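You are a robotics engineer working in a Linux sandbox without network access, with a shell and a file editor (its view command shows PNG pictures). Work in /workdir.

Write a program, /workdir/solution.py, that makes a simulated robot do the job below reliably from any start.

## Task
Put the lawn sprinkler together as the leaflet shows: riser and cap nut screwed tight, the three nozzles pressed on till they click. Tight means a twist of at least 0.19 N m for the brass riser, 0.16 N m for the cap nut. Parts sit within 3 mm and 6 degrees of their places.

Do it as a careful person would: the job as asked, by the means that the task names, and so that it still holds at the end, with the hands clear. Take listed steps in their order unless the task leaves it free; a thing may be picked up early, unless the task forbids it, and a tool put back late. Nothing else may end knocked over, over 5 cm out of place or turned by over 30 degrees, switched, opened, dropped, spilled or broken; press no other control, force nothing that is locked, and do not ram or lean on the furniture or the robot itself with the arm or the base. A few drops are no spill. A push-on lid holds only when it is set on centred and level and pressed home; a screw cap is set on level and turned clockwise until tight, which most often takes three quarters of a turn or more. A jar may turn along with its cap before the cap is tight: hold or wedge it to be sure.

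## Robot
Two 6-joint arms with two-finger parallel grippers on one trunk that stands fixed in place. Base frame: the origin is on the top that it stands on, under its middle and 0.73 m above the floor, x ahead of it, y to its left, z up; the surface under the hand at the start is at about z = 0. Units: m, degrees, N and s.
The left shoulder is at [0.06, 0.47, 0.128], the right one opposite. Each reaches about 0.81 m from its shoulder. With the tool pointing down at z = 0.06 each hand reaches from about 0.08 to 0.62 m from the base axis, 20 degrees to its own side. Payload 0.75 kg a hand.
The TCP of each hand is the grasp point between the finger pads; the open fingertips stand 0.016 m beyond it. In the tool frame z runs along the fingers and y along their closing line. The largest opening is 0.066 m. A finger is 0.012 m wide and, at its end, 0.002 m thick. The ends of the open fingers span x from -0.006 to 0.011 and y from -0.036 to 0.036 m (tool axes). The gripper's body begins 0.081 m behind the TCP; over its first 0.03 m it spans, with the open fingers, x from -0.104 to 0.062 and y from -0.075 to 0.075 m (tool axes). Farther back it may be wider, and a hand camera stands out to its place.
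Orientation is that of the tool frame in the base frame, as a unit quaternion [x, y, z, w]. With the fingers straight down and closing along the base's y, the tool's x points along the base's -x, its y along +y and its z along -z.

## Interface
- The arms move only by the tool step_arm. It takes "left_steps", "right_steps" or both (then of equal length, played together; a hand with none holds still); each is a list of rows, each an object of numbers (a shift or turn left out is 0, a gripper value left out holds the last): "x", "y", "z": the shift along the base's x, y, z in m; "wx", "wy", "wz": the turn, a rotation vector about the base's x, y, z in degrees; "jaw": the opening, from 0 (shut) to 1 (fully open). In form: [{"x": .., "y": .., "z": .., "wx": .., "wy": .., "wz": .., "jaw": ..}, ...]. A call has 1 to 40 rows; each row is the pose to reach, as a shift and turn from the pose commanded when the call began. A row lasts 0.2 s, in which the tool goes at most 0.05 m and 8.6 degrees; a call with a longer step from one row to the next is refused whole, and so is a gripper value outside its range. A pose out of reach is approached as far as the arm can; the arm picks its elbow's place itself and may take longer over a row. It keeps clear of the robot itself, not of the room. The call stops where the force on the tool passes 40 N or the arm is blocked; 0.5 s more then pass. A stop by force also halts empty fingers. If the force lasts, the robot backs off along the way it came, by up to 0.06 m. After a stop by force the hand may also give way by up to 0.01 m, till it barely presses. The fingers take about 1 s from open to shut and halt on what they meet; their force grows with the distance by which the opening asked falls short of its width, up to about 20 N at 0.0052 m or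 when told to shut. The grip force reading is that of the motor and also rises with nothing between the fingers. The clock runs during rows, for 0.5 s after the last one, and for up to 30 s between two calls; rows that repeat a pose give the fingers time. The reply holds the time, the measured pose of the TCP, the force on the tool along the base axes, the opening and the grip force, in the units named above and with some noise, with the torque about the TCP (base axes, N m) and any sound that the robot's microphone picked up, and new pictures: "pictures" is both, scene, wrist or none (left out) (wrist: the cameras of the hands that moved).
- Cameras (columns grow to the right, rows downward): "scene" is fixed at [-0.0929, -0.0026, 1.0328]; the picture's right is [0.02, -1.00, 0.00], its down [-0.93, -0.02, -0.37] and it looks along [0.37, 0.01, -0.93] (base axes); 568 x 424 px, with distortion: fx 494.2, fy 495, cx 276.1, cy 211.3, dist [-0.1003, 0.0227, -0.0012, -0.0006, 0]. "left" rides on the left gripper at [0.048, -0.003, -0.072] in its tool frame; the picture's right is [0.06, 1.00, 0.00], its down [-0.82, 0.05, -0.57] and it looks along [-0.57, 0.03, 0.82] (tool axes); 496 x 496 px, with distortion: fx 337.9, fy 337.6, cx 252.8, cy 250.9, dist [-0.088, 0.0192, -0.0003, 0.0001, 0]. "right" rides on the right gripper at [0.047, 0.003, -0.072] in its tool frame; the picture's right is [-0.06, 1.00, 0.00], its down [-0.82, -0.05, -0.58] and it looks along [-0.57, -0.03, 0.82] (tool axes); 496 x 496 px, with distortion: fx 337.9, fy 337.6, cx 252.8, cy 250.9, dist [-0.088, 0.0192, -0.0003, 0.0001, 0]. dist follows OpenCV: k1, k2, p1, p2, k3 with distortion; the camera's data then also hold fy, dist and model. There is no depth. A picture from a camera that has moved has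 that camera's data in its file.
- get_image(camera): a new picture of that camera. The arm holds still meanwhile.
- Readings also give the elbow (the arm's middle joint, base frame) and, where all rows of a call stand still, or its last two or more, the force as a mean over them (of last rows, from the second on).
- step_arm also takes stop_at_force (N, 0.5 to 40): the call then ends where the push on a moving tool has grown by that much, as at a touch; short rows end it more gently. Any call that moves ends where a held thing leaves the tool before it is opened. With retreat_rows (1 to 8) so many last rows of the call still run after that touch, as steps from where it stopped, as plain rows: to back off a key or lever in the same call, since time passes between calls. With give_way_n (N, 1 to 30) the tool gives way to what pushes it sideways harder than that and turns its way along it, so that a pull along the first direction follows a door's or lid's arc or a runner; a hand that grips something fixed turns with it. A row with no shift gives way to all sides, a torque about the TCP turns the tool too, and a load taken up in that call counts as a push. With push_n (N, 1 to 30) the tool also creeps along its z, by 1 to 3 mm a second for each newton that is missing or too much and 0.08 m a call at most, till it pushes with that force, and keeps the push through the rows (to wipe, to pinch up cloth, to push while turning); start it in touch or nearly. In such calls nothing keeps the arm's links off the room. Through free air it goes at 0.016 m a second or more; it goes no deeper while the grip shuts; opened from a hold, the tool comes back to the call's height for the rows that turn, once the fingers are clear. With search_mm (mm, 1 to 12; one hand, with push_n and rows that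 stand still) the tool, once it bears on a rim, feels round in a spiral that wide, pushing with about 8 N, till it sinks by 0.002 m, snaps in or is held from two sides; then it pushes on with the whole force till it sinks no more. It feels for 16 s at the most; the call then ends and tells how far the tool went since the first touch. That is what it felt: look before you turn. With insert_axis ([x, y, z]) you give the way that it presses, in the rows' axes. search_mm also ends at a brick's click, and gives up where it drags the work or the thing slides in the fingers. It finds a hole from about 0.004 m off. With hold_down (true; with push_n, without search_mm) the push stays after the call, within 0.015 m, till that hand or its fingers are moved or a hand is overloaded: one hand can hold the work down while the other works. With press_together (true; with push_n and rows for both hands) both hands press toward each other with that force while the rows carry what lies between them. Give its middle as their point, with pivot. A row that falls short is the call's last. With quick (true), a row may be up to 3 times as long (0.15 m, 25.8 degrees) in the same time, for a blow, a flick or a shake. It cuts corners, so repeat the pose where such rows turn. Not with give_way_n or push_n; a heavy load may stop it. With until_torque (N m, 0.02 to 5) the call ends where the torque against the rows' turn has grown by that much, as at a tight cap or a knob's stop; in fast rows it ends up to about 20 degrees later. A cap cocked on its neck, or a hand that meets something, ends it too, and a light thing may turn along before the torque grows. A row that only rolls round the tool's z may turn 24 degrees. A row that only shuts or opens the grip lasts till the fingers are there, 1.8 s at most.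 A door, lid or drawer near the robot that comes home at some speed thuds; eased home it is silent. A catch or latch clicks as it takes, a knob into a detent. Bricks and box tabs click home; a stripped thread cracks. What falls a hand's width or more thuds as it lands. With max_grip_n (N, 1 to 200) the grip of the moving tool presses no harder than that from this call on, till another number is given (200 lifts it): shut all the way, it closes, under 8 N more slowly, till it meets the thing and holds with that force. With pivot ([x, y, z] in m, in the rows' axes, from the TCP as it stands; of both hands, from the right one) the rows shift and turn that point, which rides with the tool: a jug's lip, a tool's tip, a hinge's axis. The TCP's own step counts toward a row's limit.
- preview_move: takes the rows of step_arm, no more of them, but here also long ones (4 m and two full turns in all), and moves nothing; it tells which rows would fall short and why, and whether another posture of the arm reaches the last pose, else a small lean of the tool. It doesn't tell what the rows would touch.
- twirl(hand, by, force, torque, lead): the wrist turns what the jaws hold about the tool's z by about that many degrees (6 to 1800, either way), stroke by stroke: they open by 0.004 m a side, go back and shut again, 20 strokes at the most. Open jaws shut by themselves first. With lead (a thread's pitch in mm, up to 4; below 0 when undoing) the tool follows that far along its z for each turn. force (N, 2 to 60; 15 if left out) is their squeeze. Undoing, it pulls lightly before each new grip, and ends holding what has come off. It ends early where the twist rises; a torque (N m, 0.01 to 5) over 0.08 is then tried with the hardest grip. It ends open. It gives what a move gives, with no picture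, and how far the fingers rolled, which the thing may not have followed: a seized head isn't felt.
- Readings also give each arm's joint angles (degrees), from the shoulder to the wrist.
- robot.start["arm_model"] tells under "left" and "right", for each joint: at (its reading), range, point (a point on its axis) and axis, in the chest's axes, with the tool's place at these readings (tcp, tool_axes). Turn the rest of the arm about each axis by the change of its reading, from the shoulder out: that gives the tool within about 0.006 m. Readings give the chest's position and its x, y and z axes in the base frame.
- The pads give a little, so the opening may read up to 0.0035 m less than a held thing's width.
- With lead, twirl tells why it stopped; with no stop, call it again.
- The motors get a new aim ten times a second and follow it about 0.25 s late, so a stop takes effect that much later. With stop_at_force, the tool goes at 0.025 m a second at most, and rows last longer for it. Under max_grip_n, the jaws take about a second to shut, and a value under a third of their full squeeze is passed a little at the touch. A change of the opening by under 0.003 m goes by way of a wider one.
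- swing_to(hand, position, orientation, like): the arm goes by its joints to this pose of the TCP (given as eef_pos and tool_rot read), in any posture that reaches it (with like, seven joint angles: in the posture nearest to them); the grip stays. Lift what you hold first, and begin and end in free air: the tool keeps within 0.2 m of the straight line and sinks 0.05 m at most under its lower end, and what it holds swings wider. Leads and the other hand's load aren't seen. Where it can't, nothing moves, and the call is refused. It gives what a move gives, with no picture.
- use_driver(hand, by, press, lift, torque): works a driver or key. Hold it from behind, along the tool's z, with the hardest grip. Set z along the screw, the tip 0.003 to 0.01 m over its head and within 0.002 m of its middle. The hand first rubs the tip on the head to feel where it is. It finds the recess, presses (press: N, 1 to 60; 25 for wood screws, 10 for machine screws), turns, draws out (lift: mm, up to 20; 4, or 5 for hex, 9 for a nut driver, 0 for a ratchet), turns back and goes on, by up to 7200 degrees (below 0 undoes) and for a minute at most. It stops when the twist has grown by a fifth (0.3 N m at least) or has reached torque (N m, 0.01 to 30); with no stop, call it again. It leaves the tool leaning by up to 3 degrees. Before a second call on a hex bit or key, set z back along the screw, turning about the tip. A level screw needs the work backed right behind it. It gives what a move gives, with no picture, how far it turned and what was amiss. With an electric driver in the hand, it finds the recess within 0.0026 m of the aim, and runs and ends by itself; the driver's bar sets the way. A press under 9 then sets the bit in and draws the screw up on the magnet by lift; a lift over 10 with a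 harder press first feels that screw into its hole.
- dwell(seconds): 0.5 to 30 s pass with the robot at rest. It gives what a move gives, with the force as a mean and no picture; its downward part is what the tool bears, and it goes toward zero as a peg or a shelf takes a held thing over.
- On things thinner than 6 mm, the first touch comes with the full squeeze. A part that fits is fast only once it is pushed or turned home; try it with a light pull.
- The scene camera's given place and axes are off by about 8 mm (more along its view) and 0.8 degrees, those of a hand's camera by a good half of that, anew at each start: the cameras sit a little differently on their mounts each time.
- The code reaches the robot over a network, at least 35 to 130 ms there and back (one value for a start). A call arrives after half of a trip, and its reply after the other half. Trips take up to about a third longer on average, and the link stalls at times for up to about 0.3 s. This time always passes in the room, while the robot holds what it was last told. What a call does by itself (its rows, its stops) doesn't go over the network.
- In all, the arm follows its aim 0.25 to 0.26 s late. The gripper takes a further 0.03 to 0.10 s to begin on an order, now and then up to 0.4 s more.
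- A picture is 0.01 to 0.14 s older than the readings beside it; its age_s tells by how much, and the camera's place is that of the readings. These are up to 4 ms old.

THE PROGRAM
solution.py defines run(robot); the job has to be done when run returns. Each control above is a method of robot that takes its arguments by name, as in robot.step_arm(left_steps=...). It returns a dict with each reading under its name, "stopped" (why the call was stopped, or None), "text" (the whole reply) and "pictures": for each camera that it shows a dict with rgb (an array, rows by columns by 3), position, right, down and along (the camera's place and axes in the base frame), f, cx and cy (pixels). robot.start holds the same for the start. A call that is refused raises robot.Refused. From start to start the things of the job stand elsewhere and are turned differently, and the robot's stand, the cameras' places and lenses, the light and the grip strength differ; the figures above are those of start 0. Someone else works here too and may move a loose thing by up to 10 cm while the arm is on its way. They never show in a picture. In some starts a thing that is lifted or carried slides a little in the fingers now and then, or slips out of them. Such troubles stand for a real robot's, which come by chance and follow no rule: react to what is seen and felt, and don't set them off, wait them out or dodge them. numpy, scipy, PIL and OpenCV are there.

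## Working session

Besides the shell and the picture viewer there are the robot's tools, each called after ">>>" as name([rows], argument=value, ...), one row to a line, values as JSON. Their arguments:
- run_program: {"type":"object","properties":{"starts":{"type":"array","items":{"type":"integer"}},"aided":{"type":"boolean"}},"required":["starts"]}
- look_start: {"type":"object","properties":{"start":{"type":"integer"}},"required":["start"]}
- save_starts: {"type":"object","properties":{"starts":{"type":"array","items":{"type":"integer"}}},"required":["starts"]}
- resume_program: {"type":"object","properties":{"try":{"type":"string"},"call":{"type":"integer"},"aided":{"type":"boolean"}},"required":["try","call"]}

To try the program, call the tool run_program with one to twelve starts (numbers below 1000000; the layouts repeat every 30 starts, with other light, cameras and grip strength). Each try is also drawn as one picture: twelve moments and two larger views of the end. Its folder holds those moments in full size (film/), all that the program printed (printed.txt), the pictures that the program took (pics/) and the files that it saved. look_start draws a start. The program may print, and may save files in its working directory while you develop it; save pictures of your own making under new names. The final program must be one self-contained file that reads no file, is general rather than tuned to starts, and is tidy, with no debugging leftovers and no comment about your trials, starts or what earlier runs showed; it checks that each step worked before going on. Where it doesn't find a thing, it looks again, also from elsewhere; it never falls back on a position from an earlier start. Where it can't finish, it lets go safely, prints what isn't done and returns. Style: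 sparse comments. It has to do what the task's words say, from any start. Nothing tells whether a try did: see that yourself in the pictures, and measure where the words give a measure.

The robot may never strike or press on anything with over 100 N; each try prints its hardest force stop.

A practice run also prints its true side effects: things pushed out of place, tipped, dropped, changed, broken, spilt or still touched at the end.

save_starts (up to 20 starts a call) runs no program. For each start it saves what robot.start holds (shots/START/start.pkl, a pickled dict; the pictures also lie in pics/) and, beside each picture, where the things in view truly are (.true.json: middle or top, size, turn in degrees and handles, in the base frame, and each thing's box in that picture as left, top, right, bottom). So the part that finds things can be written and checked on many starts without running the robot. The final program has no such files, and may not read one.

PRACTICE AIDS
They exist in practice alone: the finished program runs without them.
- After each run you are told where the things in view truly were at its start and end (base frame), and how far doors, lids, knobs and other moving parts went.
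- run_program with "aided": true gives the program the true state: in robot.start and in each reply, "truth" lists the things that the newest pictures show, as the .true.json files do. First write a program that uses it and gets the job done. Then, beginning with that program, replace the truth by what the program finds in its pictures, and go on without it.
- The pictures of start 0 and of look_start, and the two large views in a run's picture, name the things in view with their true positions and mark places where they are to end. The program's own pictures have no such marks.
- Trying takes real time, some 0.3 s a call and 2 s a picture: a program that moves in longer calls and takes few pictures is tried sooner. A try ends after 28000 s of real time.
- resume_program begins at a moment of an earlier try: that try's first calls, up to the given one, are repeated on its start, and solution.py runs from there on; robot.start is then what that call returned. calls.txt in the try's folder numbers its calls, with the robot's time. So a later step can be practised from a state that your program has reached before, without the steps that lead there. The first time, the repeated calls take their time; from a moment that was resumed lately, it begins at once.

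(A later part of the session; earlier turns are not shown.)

```bash
cd /workdir; cat src/10_geometry.py src/40_arm.py src/50_bench.py
```

```text
"""Assembles the lawn sprinkler. Lengths are in metres and angles in degrees unless a name says otherwise."""
import cv2
import numpy as np
from numpy.linalg import inv, norm
from scipy.optimize import least_squares

MM = 0.001
BOARD = 0.012
UP = np.array([0.0, 0.0, 1.0])
DOWN = np.diag([-1.0, 1.0, -1.0])


class Failure(Exception):
    """A step did not work out."""


# ---------------------------------------------------------------- geometry

def unit(v):
    return v / (norm(v, axis=-1, keepdims=True) + 1e-12)


def rot(x=0.0, y=0.0, z=0.0):
    return cv2.Rodrigues(np.radians([float(x), float(y), float(z)]))[0]


def rotvec(R):
    return np.degrees(cv2.Rodrigues(R)[0].ravel())


def pose(p=(0, 0, 0), R=np.eye(3)):
    T = np.eye(4)
    T[:3, :3], T[:3, 3] = R, p
    return T


def apply(T, X):
    return X @ T[:3, :3].T + T[:3, 3]


def raised(T, dz):
    return pose(UP * dz) @ T


def tilt(a, b=UP):
    return np.degrees(np.arctan2(norm(np.cross(a, b)), a @ b))


def bearing(v):
    return np.degrees(np.arctan2(v[1], v[0]))


def wrap(angle, period=360):
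    return (angle + period / 2) % period - period / 2


def turning(a, b):
    """The shortest turn from direction a to direction b."""
    return rot(*unit(np.cross(a, b)) * tilt(a, b))


def upright(T, p):
    return pose(p, turning(T[:3, 2], UP) @ T[:3, :3])


def leaning(angle, towards):
    return rot(z=towards) @ rot(y=angle)


# ---------------------------------------------------------------- kinematics

SHOULDER = {'left': np.array([0.06, 0.47, 0.128]), 'right': np.array([0.06, -0.47, 0.128])}
LINKS = np.array([[0, 0, 0], [59.55, 0, 300], [0, 0, 200], [0, 0, 100], [0, 0, 104.7], [0, 0, 95]]) * MM
AXES = np.eye(3)[[2, 1, 1, 2, 1, 2]]
LOWEST = np.array([-150, -75, 27, -110, 14, -172])
HIGHEST = np.array([150, 66, 150, 110, 120, 172])


def chain(q):
    """Tool pose from the shoulder, with each joint's place and axis."""
    p, R, places, axes = np.zeros(3), np.eye(3), [], []
    for angle, axis, link in zip(q, AXES, LINKS):
        places.append(p)
        axes.append(R @ axis)
        R = R @ rot(*axis * angle)
        p = p + R @ link
    return pose(p, R), np.array(places), np.array(axes)


def jacobian(q, point=(0, 0, 0)):
    """Shift of a point on the tool and turn of the tool, per degree of each joint."""
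    T, places, axes = chain(q)
    return np.vstack([np.radians(np.cross(axes, apply(T, np.array(point)) - places).T), axes.T])


def joints_for(T):
    """Elbow-up joint angles for a tool pose given from the shoulder, or None."""
    upper, fore, hand = norm(LINKS[1]), LINKS[2, 2] + LINKS[3, 2], LINKS[4, 2] + LINKS[5, 2]
    wrist = T[:3, 3] - hand * T[:3, 2]
    cosine = (wrist @ wrist - upper ** 2 - fore ** 2) / (2 * upper * fore)
    if abs(cosine) > 1:
        return None
    bend, crank = np.arccos(cosine), np.arctan2(LINKS[1, 0], LINKS[1, 2])
    lift = np.arctan2(norm(wrist[:2]), wrist[2]) - np.arctan2(fore * np.sin(bend), upper + fore * cosine)
    q = np.r_[bearing(wrist), np.degrees([lift - crank, bend + crank])]
    M = leaning(q[1] + q[2], q[0]).T @ T[:3, :3]
    return np.r_[q, bearing(M[:, 2]), np.degrees(np.arccos(min(M[2, 2], 1))), bearing([-M[2, 0], M[2, 1]])]


def difference(goal, T):
    return np.r_[goal[:3, 3] - T[:3, 3], rotvec(goal[:3, :3] @ T[:3, :3].T)]


def read_joints(side, reply):
    """The rounded joint readings, refined by the finer reading of the tool's pose."""
    q = np.delete(reply[side + '_joint angles'], 2) * ([-1, 1, 1, -1, 1, -1] if side == 'left' else 1.0)
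    quat = np.array(reply[side + '_tool_rot'])
    R = rot(*unit(quat[:3]) * 2 * np.degrees(np.arctan2(norm(quat[:3]), quat[3])))
    error = difference(pose(reply[side + '_eef_pos'] - SHOULDER[side], R), chain(q)[0])
    weight = 1 / np.repeat([0.1 * MM, 0.046], 3)
    J = jacobian(q) * weight[:, None]
    return q + np.linalg.solve(J.T @ J + np.eye(6) / 0.04 ** 2, J.T @ (error * weight))


# ---------------------------------------------------------------- the arms

JAW = 0.066
# Likely size of the errors: joint zeros, camera shift, camera turn, shoulder shift.
ERROR_SIZE = np.r_[2, 0.5, 0.6, 3, 2, 3, [6 * MM] * 3, [0.35] * 3, [2 * MM] * 3]


def friction(q):
    """How far friction holds each joint behind its command."""
    return np.array([0.14, 0.2 + 1.3 * norm(chain(q)[0][:2, 3]), 0.36, 0.24, 0.23, 0.2])


class Arm:
    """One arm, moved in true coordinates with its calibration and the friction of its joints allowed for.

    command: the pose last commanded. sag: by how much each joint's command leads it, apart from friction.
    """

    def __init__(self, robot, side):
        self.robot, self.side = robot, side
        self.heard, self.cast, self.elbow_room = [], np.zeros(3, np.float32), 0.04
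        self.read(robot.start)
        self.command, self.sag, self.synchronised = chain(self.q)[0], np.zeros(6), False
        self.calibrate(np.zeros(15))

    def calibrate(self, errors):
        self.errors, self.zeros, self.base = errors, errors[:6], SHOULDER[self.side] + errors[12:]
        self.mount = pose(errors[6:9]) @ MOUNT[self.side] @ pose(R=rot(*errors[9:12]))

    def read(self, reply):
        self.reply, self.q, self.width = reply, read_joints(self.side, reply), reply[self.side + '_grip_width']
        self.heard += [line for line in reply.get('text', '').splitlines() if line.startswith('heard')]
        return reply

    @property
    def aim(self):
        aim = joints_for(self.command)
        return self.q if aim is None else self.q + wrap(aim - self.q)

    @property
    def clicked(self):
        return any('snap' in sound or 'click' in sound for sound in self.heard)

    @property
    def lag(self):
        return self.aim - self.sag - self.q

    def tool(self, q=None):
        return pose(self.base) @ chain((self.q if q is None else q) + self.zeros)[0]

    def solve(self, T, slack=0):
        """Joint readings for a true tool pose; None if they come within the slack of a limit."""
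        q = joints_for(pose(-self.base) @ T)
        if q is None:
            return None
        q = q - self.zeros
        q[5] = wrap(q[5])
        free = (q > LOWEST + slack).all() and (q < HIGHEST - slack).all()
        return q if free and self.elbow_out(q) < self.elbow_room - slack * MM else None

    def elbow_out(self, q):
        """How far the upper arm swings out sideways from the shoulder, where there may be a wall."""
        return np.sign(self.base[1]) * LINKS[1, 2] * np.sin(np.radians(q[1])) * np.sin(np.radians(q[0]))

    def synchronise(self):
        """Makes the commanded pose known, by commanding the present one outright. Only in free air."""
        at = {name: self.reply[f'{self.side}_{name}'] for name in ('eef_pos', 'tool_rot', 'joint angles')}
        self.command, self.synchronised = chain(self.q)[0], True
        self.read(self.robot.swing_to(hand=self.side, position=at['eef_pos'], orientation=at['tool_rot'],
                                      like=at['joint angles']))

    def send(self, poses, width=None, **options):
        """Commands these poses in turn; returns the reason if the move was stopped."""
        for first in range(0, len(poses), 40):
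            batch = poses[first:first + 40]
            rows = [dict(zip(('x', 'y', 'z', 'wx', 'wy', 'wz'), difference(T, self.command).tolist())) for T in batch]
            if width is not None:
                rows[0]['jaw'] = float(np.clip(width / JAW, 0, 1))
            lead = (self.command - chain(self.q)[0])[:3, 3]
            stopped = self.read(self.robot.step_arm(**{self.side + '_steps': rows}, **options))['stopped']
            if stopped:
                self.command, self.synchronised = pose(lead * ('torque' in stopped)) @ chain(self.q)[0], False
                return stopped
            self.command = batch[-1]
        return None

    def rest(self, rows=1, **options):
        return self.send([self.command] * rows, **options)

    def steer(self, aims, **options):
        """Commands these joint angles in turn."""
        poses = [self.command]
        for a, b in zip([self.aim, *aims], aims):
            step = difference(chain(b)[0], poses[-1])
            count = int(max(norm(step[:3]) / 0.046, norm(step[3:]) / (8 if abs(b - a)[:5].max() > 1e-6 else 23))) + 1
            poses += [chain(a + (b - a) * (i + 1) / count)[0] for i in range(count)]
        return self.send(poses[1:], **options)

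    def play(self, waypoints, width=None, learning=1.0):
        """Goes through the joint waypoints; returns the reason if the move was stopped.

        learning: the share of the error at the end that is put down to sag; none where the hand may touch something.
        """
        start = q = self.q
        aims, lag = [], np.clip(self.lag, -friction(q), friction(q))
        for target in waypoints:
            change, band = target - q, friction(target)
            heading = np.sign(change) * (abs(change) > 0.04)
            lag = np.where(heading, heading * band, lag)
            count = int(max(norm(jacobian(q)[:3] @ change) / 0.036, abs(change).max() / 7)) + 1
            aims += [q + change * (i + 1) / count + lag + self.sag for i in range(count)]
            q = target
        stopped = self.steer(aims, width=width)
        if not stopped:
            moved = ((self.q - start) * heading > 0.2) | (abs(change) > 2)
            self.sag = self.sag + learning * (self.lag - np.where(moved, heading * band, np.clip(self.lag, -band, band)))
        return stopped

    def line(self, goal, **options):
        """Goes straight to a pose nearby."""
        T = self.tool()
        step = difference(goal, T)
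        count = int(norm(step[:3]) / 0.012) + 1
        between = [pose(T[:3, 3] + step[:3] * f, rot(*step[3:] * f) @ T[:3, :3]) for f in np.arange(1, count + 1) / count]
        waypoints = [q for q in (self.solve(T, -6) for T in between) if q is not None]
        if not waypoints:
            raise Failure('a pose is out of reach')
        return self.play(waypoints, **options)

    def miss(self, goal, tip):
        T = self.tool()
        return np.r_[apply(goal, tip) - apply(T, tip), difference(goal, T)[3:]]

    def nudge(self, goal, tip, learning=0.4):
        """One small step to the goal. The wrist stands in for big joints that would have to reverse a little."""
        weight = 1 / np.array([0.25 * MM, 0.25 * MM, 0.7 * MM, 0.45, 0.45, 1.5])
        J, error = jacobian(self.q + self.zeros, tip) * weight[:, None], self.miss(goal, tip) * weight
        change, free = np.linalg.solve(J, error), np.ones(6, bool)
        for backward in ([0, 0.5, 0, 0.6, 0, 0.8], [0.04, 0.4, 0.3, 0.5, 0.1, 0.8]):
            free &= abs(change) > np.where(change * self.lag < 0, backward, [0, 0, 0, 0.35, 0, 0.3])
            change = np.zeros(6)
            if free.any():
                change[free] = np.linalg.lstsq(J[:, free], error, rcond=None)[0]
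        return self.play([self.q + change], learning=learning)

    def approach(self, goal, tip, way=UP, side=0.001):
        """Comes to the goal in shrinking steps against this direction, correcting sideways on the way."""
        tries = 2
        for _ in range(12):
            error = self.miss(goal, tip)[:3]
            left = -error @ way
            off = norm(error + left * way)
            if -0.003 < left < 0.0012:
                tries -= 1
                if off < side or tries < 0:
                    break
            stay = max(0.45 * left - 0.0012, 0) if left > 0 else left * (left > -0.003)
            stay = left if off > 0.003 + 0.4 * left and left > 0 else stay
            target = pose(way * stay) @ goal
            if self.line(target) if norm(self.miss(target, tip)[:3]) > 0.02 else self.nudge(target, tip):
                raise Failure('the hand met something: ' + self.reply['stopped'])
            self.trace(goal, tip, way)

    def sink(self, goal, tip, free, give=0.005):
        """Goes steadily down to the goal. Below the free height over it, ends where the hand stays so far behind."""
        behind = 0
        for _ in range(40):
            above = -self.miss(goal, tip)[2]
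            if above < 0.7 * MM or behind > give:
                break
            asked = min(0.004, above + 0.5 * MM) + behind
            clear = above - asked > free
            if self.nudge(raised(goal, above - asked), tip, learning=0.3 * clear):
                break
            behind = 0 if clear else max(0, asked - above - self.miss(goal, tip)[2])
            self.trace(goal, tip, UP)

    def push(self, depth, tip):
        return self.steer([self.aim + np.linalg.solve(jacobian(self.q, tip), [0, 0, -depth, 0, 0, 0])])

    def relax(self):
        self.steer([self.q + self.sag])

    def roll(self, angle, step=7, **options):
        count, aim = int(abs(angle) / step) + 1, self.aim
        return self.steer([aim + np.eye(6)[5] * angle * (i + 1) / count for i in range(count)], **options)

    def twist(self):
        """The torque with which the hand turns clockwise."""
        readings = []
        for _ in range(3):
            self.rest()
            readings.append(-self.tool()[:3, 2] @ self.reply[self.side + '_ft_torque'])
        return np.mean(readings)

    def grip(self, width):
        self.rest(width=width)
        for _ in range(4):
            before = self.width
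            if abs(before - width) < 0.7 * MM:
                break
            self.rest()
            if abs(self.width - before) < 0.2 * MM:
                break

    def look(self):
        self.rest(pictures='wrist')
        return View(self, self.reply['pictures'][self.side])


def calibrate(arms, sightings, tips, foot):
    """Fits the arms' errors to sightings of the level foot and of the fingers. Returns the foot's place and the misfit."""
    def residuals(x):
        for arm, errors in zip(arms, x[2:].reshape(-1, 15)):
            arm.calibrate(errors * ERROR_SIZE)
        out = []
        for arm, q, seen in sightings:
            T = arm.tool(q) @ arm.mount @ seen
            out += [(apply(T, UP * 0.02) - [*x[:2], BOARD + 0.02]) / (0.5 * MM), T[:2, 2] / np.radians(0.15)]
        out += [apply(arm.mount, tip) / (0.3 * MM) for arm, tip in tips.items()]
        return np.concatenate([*out, x[2:]])

    start = np.concatenate([foot[:2], *[arm.errors / ERROR_SIZE for arm in arms]])
    x = least_squares(residuals, start, loss='soft_l1', f_scale=2, x_scale='jac', max_nfev=20).x
    misfit = abs(residuals(x)[:5 * len(sightings)]).max()
    return np.array([*x[:2], BOARD]), misfit


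# ---------------------------------------------------------------- the bench

TIP = 0.016
BACK_OFF = 0.04


class Thing:
    def __init__(self, part, T):
        self.part, self.pose = part, T

    @property
    def middle(self):
        return apply(self.pose, UP * self.part.band.mean())

    def columns(self):
        """Upright cylinders (x, y, radius, top) that enclose it."""
        rings = np.array([[*offset[:2], z, r] for shape, offset in self.part.pieces for r, z in shape.profile if r > 0]
                         + [[*offset[:2] * f, 0.012, 0.016] for _, offset in self.part.pieces[1:] for f in (0.4, 0.7)])
        centres = apply(self.pose, rings[:, :3])
        return np.c_[centres[:, :2], rings[:, 3], centres[:, 2] + rings[:, 3] * norm(self.pose[:2, 2])]


def hand_points(width):
    """Points on the fingers, their rail, the blocks on either side of it and the wrist, in the tool frame."""
    finger = [[4.5 + side * (5.2 + back * (0.18 if side > 0 else 0.35)), thick * (2 + 0.42 * back), 16 - back]
              for back in (0, 6, 14, 24, 36, 50, 65, 80) for side in (-1, 0, 1) for thick in (0, 1)]
    body = [[x, y, -81] for x in (-25, 0, 23) for y in np.linspace(-75, 75, 7)]
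    body += [[x, y, z] for x, z in ((-104, -135), (-104, -104), (-86, -94), (-55, -104)) for y in (-24, 0, 24)]
    body += [[x, y, z] for x, z in ((38, -68), (52, -64), (62, -74)) for y in (-16, 16)]
    body += [[x, y, z] for x in (-38, 38) for y in (-38, 38) for z in (-140, -200)]
    return np.vstack([*fingers(np.array(finger) * MM, width), np.array(body) * MM])


class Bench:
    """What stands where: the board with the foot at its middle, what is round the board, and the parts.

    squeeze: by how much the berth given to the furniture is cut, to get at a part that lies close to it.
    """

    def __init__(self):
        self.centre = np.array([0.36, 0.0, BOARD])
        self.loose, self.fitted, self.squeeze = [], [], 0.0

    @property
    def things(self):
        return self.loose + self.fitted

    def ground(self, X, margin=0.0):
        return BOARD * (abs(X[..., :2] - self.centre[:2]) < np.array([0.14, 0.35]) + margin).all(-1)

    def furniture(self, X, margin=0.0):
        """Height of the leaflet behind the board, the basket and tins to its right, and the camera's stand."""
        x, y, margin = X[..., 0] - self.centre[0], X[..., 1] - self.centre[1], margin - self.squeeze
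        leaflet = np.clip((x - 0.15 + margin) / 0.36, 0, 0.28) * (abs(y - 0.01) < 0.26 + 2 * margin)
        basket = (abs(x + 0.04) < 0.12 + margin) * (y < -0.405 + margin) * np.where(y < -0.44, 0.102, 0.088)
        tins = (x > 0.245 - margin) * (y < -0.37 + margin) * np.where(y < -0.47, 0.108, 0.068)
        stand = 1.0 * (np.hypot(X[..., 0] - 0.03, X[..., 1]) < 0.045 + margin)
        return np.max([leaflet, basket, tins, stand], 0)

    def obstacles(self, ignore=()):
        return np.vstack([[0, 0, 0, 0]] + [t.columns() for t in self.things if t not in ignore])

    def clearance(self, X, columns, margin):
        """The least height of these points over whatever is below them or within the margin beside them."""
        low, high = X[:, :2].min(0) - margin, X[:, :2].max(0) + margin
        columns = columns[((columns[:, :2] + columns[:, 2:3] > low) & (columns[:, :2] - columns[:, 2:3] < high)).all(1)]
        over = np.hypot(X[:, :1] - columns[:, 0], X[:, 1:2] - columns[:, 1]) < columns[:, 2] + margin
        tops = np.maximum((over * columns[:, 3]).max(1, initial=0), self.furniture(X, margin))
        return (X[:, 2] - np.maximum(np.where(tops > 0, tops + margin / 2, 0), self.ground(X, margin))).min()

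    def cost(self, arm, poses, points, columns):
        """How awkward it is for the hand to pass through these poses; infinite if it cannot."""
        joints = [arm.solve(T, 2) for T in poses]
        if any(q is None for q in joints) or np.ptp(joints, axis=0).max() > 45:
            return np.inf
        X = np.vstack([apply(T, points) for T in poses])
        if self.clearance(X, columns, 0.003) < 0.0008:
            return np.inf
        tight = sum(self.clearance(X, columns, margin) < 0.0008 for margin in (0.007, 0.014))
        q = np.array(joints)
        return 2 * tight + (max(0, 45 - q[:, 2].min()) / 16) ** 2 + (q[0, 3] / 45) ** 2 + (q[0, 5] / 120) ** 2

    def free_spots(self, radius, ignore):
        """Level places with room for a part, each with the distance to what stands nearest."""
        columns, around = self.obstacles(ignore), np.array([rot(z=angle)[:, 0] for angle in range(0, 360, 30)])
        for x in np.arange(0.15, 0.47, 0.02):
            for y in np.arange(-0.32, 0.4, 0.03):
                ring = [x, y, 0] + around * (radius + 0.02)
                room = (np.hypot(columns[:, 0] - x, columns[:, 1] - y) - columns[:, 2]).min() - radius
                if room > 0.025 and np.ptp(self.ground(ring)) == 0 and not self.furniture(ring, 0.03).any():
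                    yield np.array([x, y, self.ground(ring)[0]]), room

    def route(self, arm, goal, points, floor):
        """Joint waypoints to the goal that keep these points clear of everything, and over the floor between."""
        def lifted(q, height):
            T = arm.tool(q)
            inward = unit((arm.base - T[:3, 3]) * [1, 1, 0])
            for pull in np.arange(0, 0.2, 0.01):
                higher = arm.solve(pose(inward * pull) @ raised(T, max(0, height - apply(T, points)[:, 2].min())))
                if higher is not None:
                    higher[5] = q[5] + wrap(higher[5] - q[5])
                    return higher
            return q

        def room(a, b):
            count = int(max(norm(jacobian(a)[:3] @ (b - a)) / 0.012, abs(b - a).max() / 6)) + 2
            return min(min(self.clearance(apply(arm.tool(q), points), columns, 0.01), arm.elbow_room + 0.025 - arm.elbow_out(q))
                       for q in np.linspace(a, b, count))

        columns, options = self.obstacles(), []
        near = norm(arm.tool(goal)[:3, 3] - arm.tool()[:3, 3]) < 0.03 and abs(goal - arm.q).max() < 25
        for height in [0.0] * int(near) + [floor + extra for extra in (0, 0.02, 0.045, 0.075, 0.11, 0.15)]:
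            way = [arm.q, lifted(arm.q, height), lifted(goal, height), goal]
            middle = lifted((way[1] + way[2]) / 2, height)
            way = [*way[:2], middle, *way[2:]]
            ends = min(room(*way[:2]) - min(room(arm.q, arm.q), 0), room(*way[3:]) - min(room(goal, goal), 0)) + 0.012
            options.append((min(room(*way[1:3]), room(*way[2:4]), ends), way))
            if options[-1][0] >= 0.011:
                break
        way = max(options, key=lambda option: option[0])[1]
        return [b for a, b in zip(way, way[1:]) if abs(b - a).max() > 0.01] or [goal]


def grip_frame(part, lean, centred=False):
    """The tool's pose in the part's frame. With lean above 0 the fingers point away from the hand's camera."""
    (low, high), cosine, sine = part.band, np.cos(np.radians(lean)), abs(np.sin(np.radians(lean)))
    steep = abs(lean) > 30
    depth = max((high - low) / 2 * max(abs(cosine), 0.8), 0.0045 if steep else 0.0055)
    level = min(low + depth * cosine + 0.0052 * sine, high - 0.0025) if cosine > 0 else (low + high) / 2
    return pose(UP * level, rot(y=-lean) @ DOWN) @ pose([0 if centred else -0.0045 if steep else -0.0035, 0, depth - TIP])


def backed(T, distance=BACK_OFF):
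    return T @ pose(UP * -distance)


def spun(T, angle):
    return T @ pose(R=rot(z=angle))


def opening(part):
    return min(part.width + 0.016, JAW)
```

```bash
cd /workdir; cat src/60_hands.py src/70_survey.py
```

```text
# ---------------------------------------------------------------- handling

SPINS = range(-180, 180, 15)
SIGHT_LINE = unit(np.array([-0.33, 0, 0.94]))


class Hands:
    """Moves the two arms about the bench, one at a time, and picks parts up and puts them down.

    load: the part in the active hand. hold: its pose in that hand's tool frame.
    """

    def __init__(self, robot):
        self.arms = [Arm(robot, side) for side in SHOULDER]
        self.bench = Bench()
        self.out = list(self.arms)
        self.load = self.hold = None

    def travel(self, arm, goal, width=None):
        for other in self.arms:
            if other is not arm:
                self.park(other)
        q = arm.solve(goal, -4)
        if q is None:
            raise Failure('a pose is out of reach')
        self.out = [arm]
        self.follow(arm, q, width)

    def follow(self, arm, q, width):
        if not arm.synchronised:
            arm.synchronise()
        points = hand_points(max(arm.width, width or 0))
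        if self.load:
            points = np.vstack([points, apply(self.hold, self.load.points[::3])])
        if arm.play(self.bench.route(arm, q, points, 0.06 if self.load else 0.11), width):
            raise Failure('the arm was ' + arm.reply['stopped'])

    def park(self, arm):
        if arm in self.out:
            self.follow(arm, arm.solve(pose(SHOULDER[arm.side] + [0.24, 0, 0.14], DOWN), -15), JAW)
            self.out.remove(arm)

    def viewpoint(self, arm, point, distance, spin=0, least_lean=0):
        """A clear tool pose from which the camera sees the point ahead of the fingertips, or None."""
        heading, columns = bearing(point - arm.base), self.bench.obstacles()
        for lean in range(least_lean, 50, 5):
            R = leaning(-lean, heading) @ rot(z=spin) @ DOWN
            T = pose(point - R @ (arm.mount[:3, 3] + SIGHT_LINE * distance), R)
            if arm.solve(T, 4) is not None and self.bench.clearance(apply(T, hand_points(JAW)), columns, 0.015) > 0.012:
                return T
        return None

    def look_at(self, arm, point, distance, spin=0, least_lean=0):
        T = self.viewpoint(arm, point, distance, spin, least_lean)
        if T is None:
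            return None
        self.travel(arm, T, JAW)
        return arm.look()

    def pick_costs(self, arm, thing, grip):
        """How awkward it is to take the thing with this grip, for each spin about the thing's axis."""
        points, columns = hand_points(opening(thing.part)), self.bench.obstacles([thing])
        lowest = apply(thing.pose, thing.part.points)[:, 2].min()
        resting = raised(thing.pose, np.clip(BOARD * (lowest > BOARD / 2) - lowest, -0.005, 0.005))
        costs = np.full(len(SPINS), np.inf)
        for i, spin in enumerate(SPINS):
            T = spun(resting, spin) @ grip
            if tilt(-T[:3, 2]) < 62 and abs(T[2, 1]) < 0.45:
                poses = [T, backed(T, 0.02), backed(T), raised(T, 0.03)]
                costs[i] = self.bench.cost(arm, poses, points, columns) + 6 * abs(T[2, 1])
        return costs

    def holds(self, arm):
        return abs(arm.width - self.load.width + 0.0015) < 0.0035

    def inspect(self, arm, view):
        """Measures how the load sits in the fingers; it may have slid or swivelled between the pads."""
        if not self.holds(arm):
            raise Failure(f'the {self.load.name} is not in the fingers')
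        pinch, axis = apply(self.hold, UP * self.load.band.mean()), self.hold[:3, 2]
        square, fits = pose(R=turning(axis, axis * [1, 0, 1])) @ pose(-pinch) @ self.hold, []
        near = [(0, 0, 0), (6, 0, 0), (-6, 0, 0), (13, 0, 0), (-13, 0, 0), (0, 0, 4), (0, 0, -3), (8, 0, 4), (-8, 0, 4),
                (0, 4, 0), (0, -4, 0)]
        far = [(swivel, x, z) for swivel in range(-90, 91, 15) for x, z in ((0, 0), (0, 6), (5, 3), (-5, 3))]
        for changes in (near, far):
            for swivel, x, z in changes:
                guess = view.tool @ pose(pinch * [1, 0, 1] + [x * MM, 0, z * MM], rot(y=swivel)) @ square
                share, T = fit([view], self.load, guess, (1.5, 0.4, 1, 0.5, 3, 0.5 if self.load.round else 2),
                               fine=(10, 6, 4, 2.5, 2), axes=view.tool[:3, :3], held=True)
                fits.append((share + 0.04 * (not fits) - abs(swivel) / 600, T))
            share, T = best(fits)
            if share > 0.5:
                break
        self.note('held', view, self.load, T, share, view.tool @ self.hold)
        self.hold = inv(view.tool) @ T
        return T

    def measure(self, thing, view):
        """Brings the thing's pose up to date from close by. Forgets the thing if it is no longer there."""
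        lean = 0.5 if tilt(thing.pose[:3, 2]) < 3 else 3
        doubt = (6, 6, 1.5, lean, lean, 3 if lean > 1 or not thing.part.round else 0.5)
        share, T = best(fit([view], thing.part, thing.pose, doubt, rough, fine)
                        for rough, fine in (((), (8, 5, 3, 2)), ((), (22, 14, 8, 5, 3, 2)), ((30, 15, 8), (8, 5, 3, 2))))
        self.note('loose', view, thing.part, T, share, thing.pose)
        if share < 0.4:
            self.bench.loose.remove(thing)
            raise Failure(f'the {thing.part.name} is not where it was')
        thing.pose = T

    def take(self, arm, thing, grip):
        self.travel(arm, backed(thing.pose @ grip), opening(thing.part))
        for _ in range(2):
            before = thing.middle
            self.measure(thing, arm.look())
            goal = thing.pose @ grip
            if norm(thing.middle - before) < 0.008:
                break
            self.travel(arm, backed(goal))
        self.bench.loose.remove(thing)
        arm.approach(goal, UP * TIP, -goal[:3, 2])
        self.log('at grasp', arm.miss(goal, UP * TIP) * [1e3, 1e3, 1e3, 1, 1, 1])
        self.load, self.hold = thing.part, inv(arm.tool()) @ thing.pose
        arm.grip(0)
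        self.log('gripped', arm.width, arm.reply[arm.side + '_grip_force'])
        if not self.holds(arm):
            raise Failure(f'the fingers missed the {thing.part.name}')

    def rise(self, arm, height, way=UP):
        """Lifts the hand by this much, or as far as the arm reaches."""
        T = arm.tool()
        for part in (1, 0.8, 0.6, 0.4, 0.2):
            goal = pose(way * height * part) @ T
            if arm.solve(goal) is not None:
                return arm.line(goal)
        return None

    def release(self, arm, clear=0.04):
        part, self.load = self.load, None
        arm.relax()
        arm.grip(opening(part))
        self.rise(arm, clear, -arm.tool()[:3, 2])


# ---------------------------------------------------------------- finding things

STATIONS = [[(0.42, 0.13), (0.45, 0.36), (0.2, 0.28), (0.17, 0.05)],
            [(0.5, 0.0), (0.52, 0.3), (0.33, 0.42), (0.3, 0.15), (0.08, 0.15), (0.15, 0.45), (0.45, 0.6)]]


class Survey(Hands):
    """Calibrates the arms on the sprinkler's foot and finds the loose parts."""

    @property
    def foot(self):
        return self.bench.fitted[0].pose[:3, 3]

    def seek_foot(self, view, expected=None):
        """The best fit of the foot anywhere in this view, with the arm not yet calibrated."""
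        points = [point for point, size, _ in view.blobs('green') if 0.09 < size < 0.25]
        points += [] if expected is None else [expected]
        return best([(0.0, None)] + [fit([view], FOOT, pose([*point[:2], BOARD]), (30, 30, 30, 6, 6, 1),
                                         (60, 40, 20, 10), (8, 5, 3, 2, 2)) for point in points])

    def find_foot(self):
        for x, y in [(0.35, 0.0), *STATIONS[0], *STATIONS[1]]:
            for arm in self.arms:
                view = self.look_at(arm, np.array([x, y * np.sign(arm.base[1]), 0]), 0.36)
                share, T = self.seek_foot(view) if view else (0, None)
                if share > 0.4:
                    return np.array([*T[:2, 3], BOARD])
        raise Failure('the foot was not found')

    def set_bench(self, foot):
        self.bench.centre = foot
        self.bench.fitted = [Thing(FOOT, pose(foot)), Thing(CONNECTOR, pose(foot + [0.072, 0, 0.012], rot(y=90)))]
        for arm in self.arms:
            arm.elbow_room = max(0.04, 0.175 + foot[1] * np.sign(arm.base[1]))

    def prepare(self):
        ring = np.array([rot(z=angle)[:, 0] for angle in range(30, 331, 5)]) * 0.105
        for _ in range(3):
            foot, sightings, tips, misfit = self.find_foot(), [], {}, np.inf
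            for arm in self.arms:
                self.set_bench(foot)
                views, greys = [], []
                for spin, lean, distance in ((0, 30, 0.27), (-85, 0, 0.25), (0, 0, 0.25), (85, 0, 0.25)):
                    view = self.look_at(arm, foot + UP * 0.015, distance, spin, lean)
                    share, T = self.seek_foot(view, foot) if view else (0, None)
                    if share > 0.4:
                        self.note('cal', view, FOOT, T, share, pose(foot))
                        views.append(view)
                        sightings.append((arm, view.q, inv(view.camera) @ T))
                        board = apply(T, ring)
                        greys.append(sample(view.log, view.pixels(board[view.shows(board)])[None])[0])
                if len(views) < 2:
                    break
                grey = np.nanmedian(np.vstack(greys), 0)
                arm.cast, tips[arm] = grey - grey.mean(), find_fingers(views)
                foot, misfit = calibrate(self.arms, sightings, tips, foot)
                self.log('calibrated', foot * 1e3, misfit, arm.errors * np.r_[[1] * 6, [1e3] * 3, 1, 1, 1, [1e3] * 3])
            if len(tips) == 2 and misfit < 8:
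                return self.set_bench(foot)
        raise Failure('the arms could not be calibrated')

    def sight(self, view):
        """Measures where the foot stands now, and moves all that is fitted on it along."""
        if self.load:
            view.hidden = view.hidden | view.silhouette(self.load, view.tool @ self.hold, 6)
        unmasked = view.hidden
        for thing in self.bench.fitted[2:]:
            if thing.part is not SCREEN:
                view.hidden = view.hidden | view.silhouette(thing.part, thing.pose, 5)
        level = pose([*self.foot[:2], BOARD])
        share, T = fit([view], FOOT, level, (3, 3, 1, 0.15, 0.15, 1), (12,), (6, 3, 2, 2))
        if share < 0.45:
            rough = self.seek_foot(view, self.foot)[1]
            if rough is not None:
                level = pose([*rough[:2, 3], BOARD])
                share, T = best([(share, T), fit([view], FOOT, level, (8, 8, 1, 0.15, 0.15, 1), (24, 12), (6, 3, 2, 2))])
        self.note('foot', view, FOOT, T, share, pose(self.foot))
        view.hidden = unmasked
        if share < 0.25:
            raise Failure('the foot is not where it was')
        shift = pose(T[:3, 3] - self.foot)
        for thing in self.bench.fitted:
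            thing.pose = shift @ thing.pose

    def stereo(self, arm, point, distance, turn):
        """Two tool poses that show the point from different sides, or None."""
        options = []
        for spin, lean in ((-60, 0), (60, 0), (0, 0), (0, 25), (-110, 0), (110, 0), (-60, 20), (60, 20))[::-1 if turn else 1]:
            T = self.viewpoint(arm, point, distance, spin, lean)
            if T is not None:
                ray = (T @ arm.mount)[:3, 3] - point
                between = point + ray * np.linspace(0.1, 1, 12)[:, None]
                options.append((T, ray, (between[:, 2] < self.bench.furniture(between, 0.006)).any()))
        pairs = [(min(tilt(a[1], b[1]), 30) - 15 * (int(a[2]) + int(b[2])), (a[0], b[0]))
                 for i, a in enumerate(options) for b in options[i + 1:] if tilt(a[1], b[1]) > 12]
        return best(pairs)[1] if pairs else None

    def examine(self, arm, point, kinds, turn=0):
        """Looks closely at a place, and notes the thing that lies there if it is of one of these kinds."""
        poses = self.stereo(arm, point, 0.26 if ROTOR in kinds[:1] else 0.19, turn)
        if poses is None:
            return
        views = []
        for T in sorted(poses, key=lambda T: abs(arm.solve(T) - arm.q).max()):
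            self.travel(arm, T, JAW)
            views.append(arm.look())
        score, T, part = best((*recognise(views, part, point, self.bench.things), part) for part in kinds)
        self.note('examined', views[-1], part, T, score)
        thing = Thing(part, T)
        if score > 1.27 and all(norm(thing.middle - other.middle) > 0.014 for other in self.bench.things):
            self.bench.loose.append(thing)

    def candidates(self, views, kinds):
        """Places where these views may show one of these kinds, the likeliest first: (belief, point, kinds)."""
        found = []
        for view in views:
            for colour in {part.colour for part in kinds}:
                for point, size, outline in view.blobs(colour, self.bench.things):
                    long, short = sorted(cv2.minAreaRect(outline)[1], reverse=True)
                    likeness = {part: 1 - abs(np.log(size / part.width / 1.05)) / 0.55 for part in kinds if part.colour == colour}
                    if (max(likeness.values()) > 0 and long < 2.6 * short and -0.05 < point[0] < self.bench.centre[0] + 0.28
                            and norm(point - view.eye) < 0.6 and self.bench.furniture(point, -0.012) < 0.07):
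                        found.append((point, likeness))
        groups = []
        for point, likeness in sorted(found, key=lambda item: -max(item[1].values())):
            group = next((g for g in groups if norm(g[1] - point) < 0.025 and g[2][0] in likeness), None)
            if group:
                group[0] += max(likeness.values()) / 2
            else:
                order = sorted((part for part in likeness if likeness[part] > -0.3), key=lambda part: -likeness[part])
                groups.append([max(likeness.values()), point, order])
        return sorted(groups, key=lambda group: -group[0])

    def missing(self, wanted):
        left = list(wanted)
        for thing in self.bench.loose:
            if thing.part in left:
                left.remove(thing.part)
        return left

    def scan(self, arm, points, wanted, turn):
        """Looks at these points from above, then closely at whatever might be a missing part."""
        views = [self.look_at(arm, point, 0.36, 50 * turn) or self.look_at(arm, point, 0.3) for point in points]
        views, tried = [view for view in views if view], []
        for _ in range(12):
            options = [(point, kinds) for _, point, kinds in self.candidates(views, set(self.missing(wanted)))
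                       if norm(point - arm.base) < 0.68 and all(norm(point - other) > 0.02 for other in tried)]
            if not options:
                return
            tried.append(options[0][0])
            self.examine(arm, *options[0], turn)

    def survey(self, wanted, hint=None):
        """Searches the bench till the wanted parts are all known, or all of it has been seen from two sides."""
        rounds = [(arm, [np.array([x, y * np.sign(arm.base[1]), 0]) for x, y in stations], turn)
                  for turn, stations in enumerate(STATIONS) for arm in self.arms[::-1]]
        if hint is not None:
            rounds.insert(0, (min(self.arms, key=lambda arm: norm(arm.base - hint) - 0.1 * (arm in self.out)), [hint], 0))
        for arm, points, turn in rounds:
            if self.missing(wanted):
                self.scan(arm, points, wanted, turn)
```

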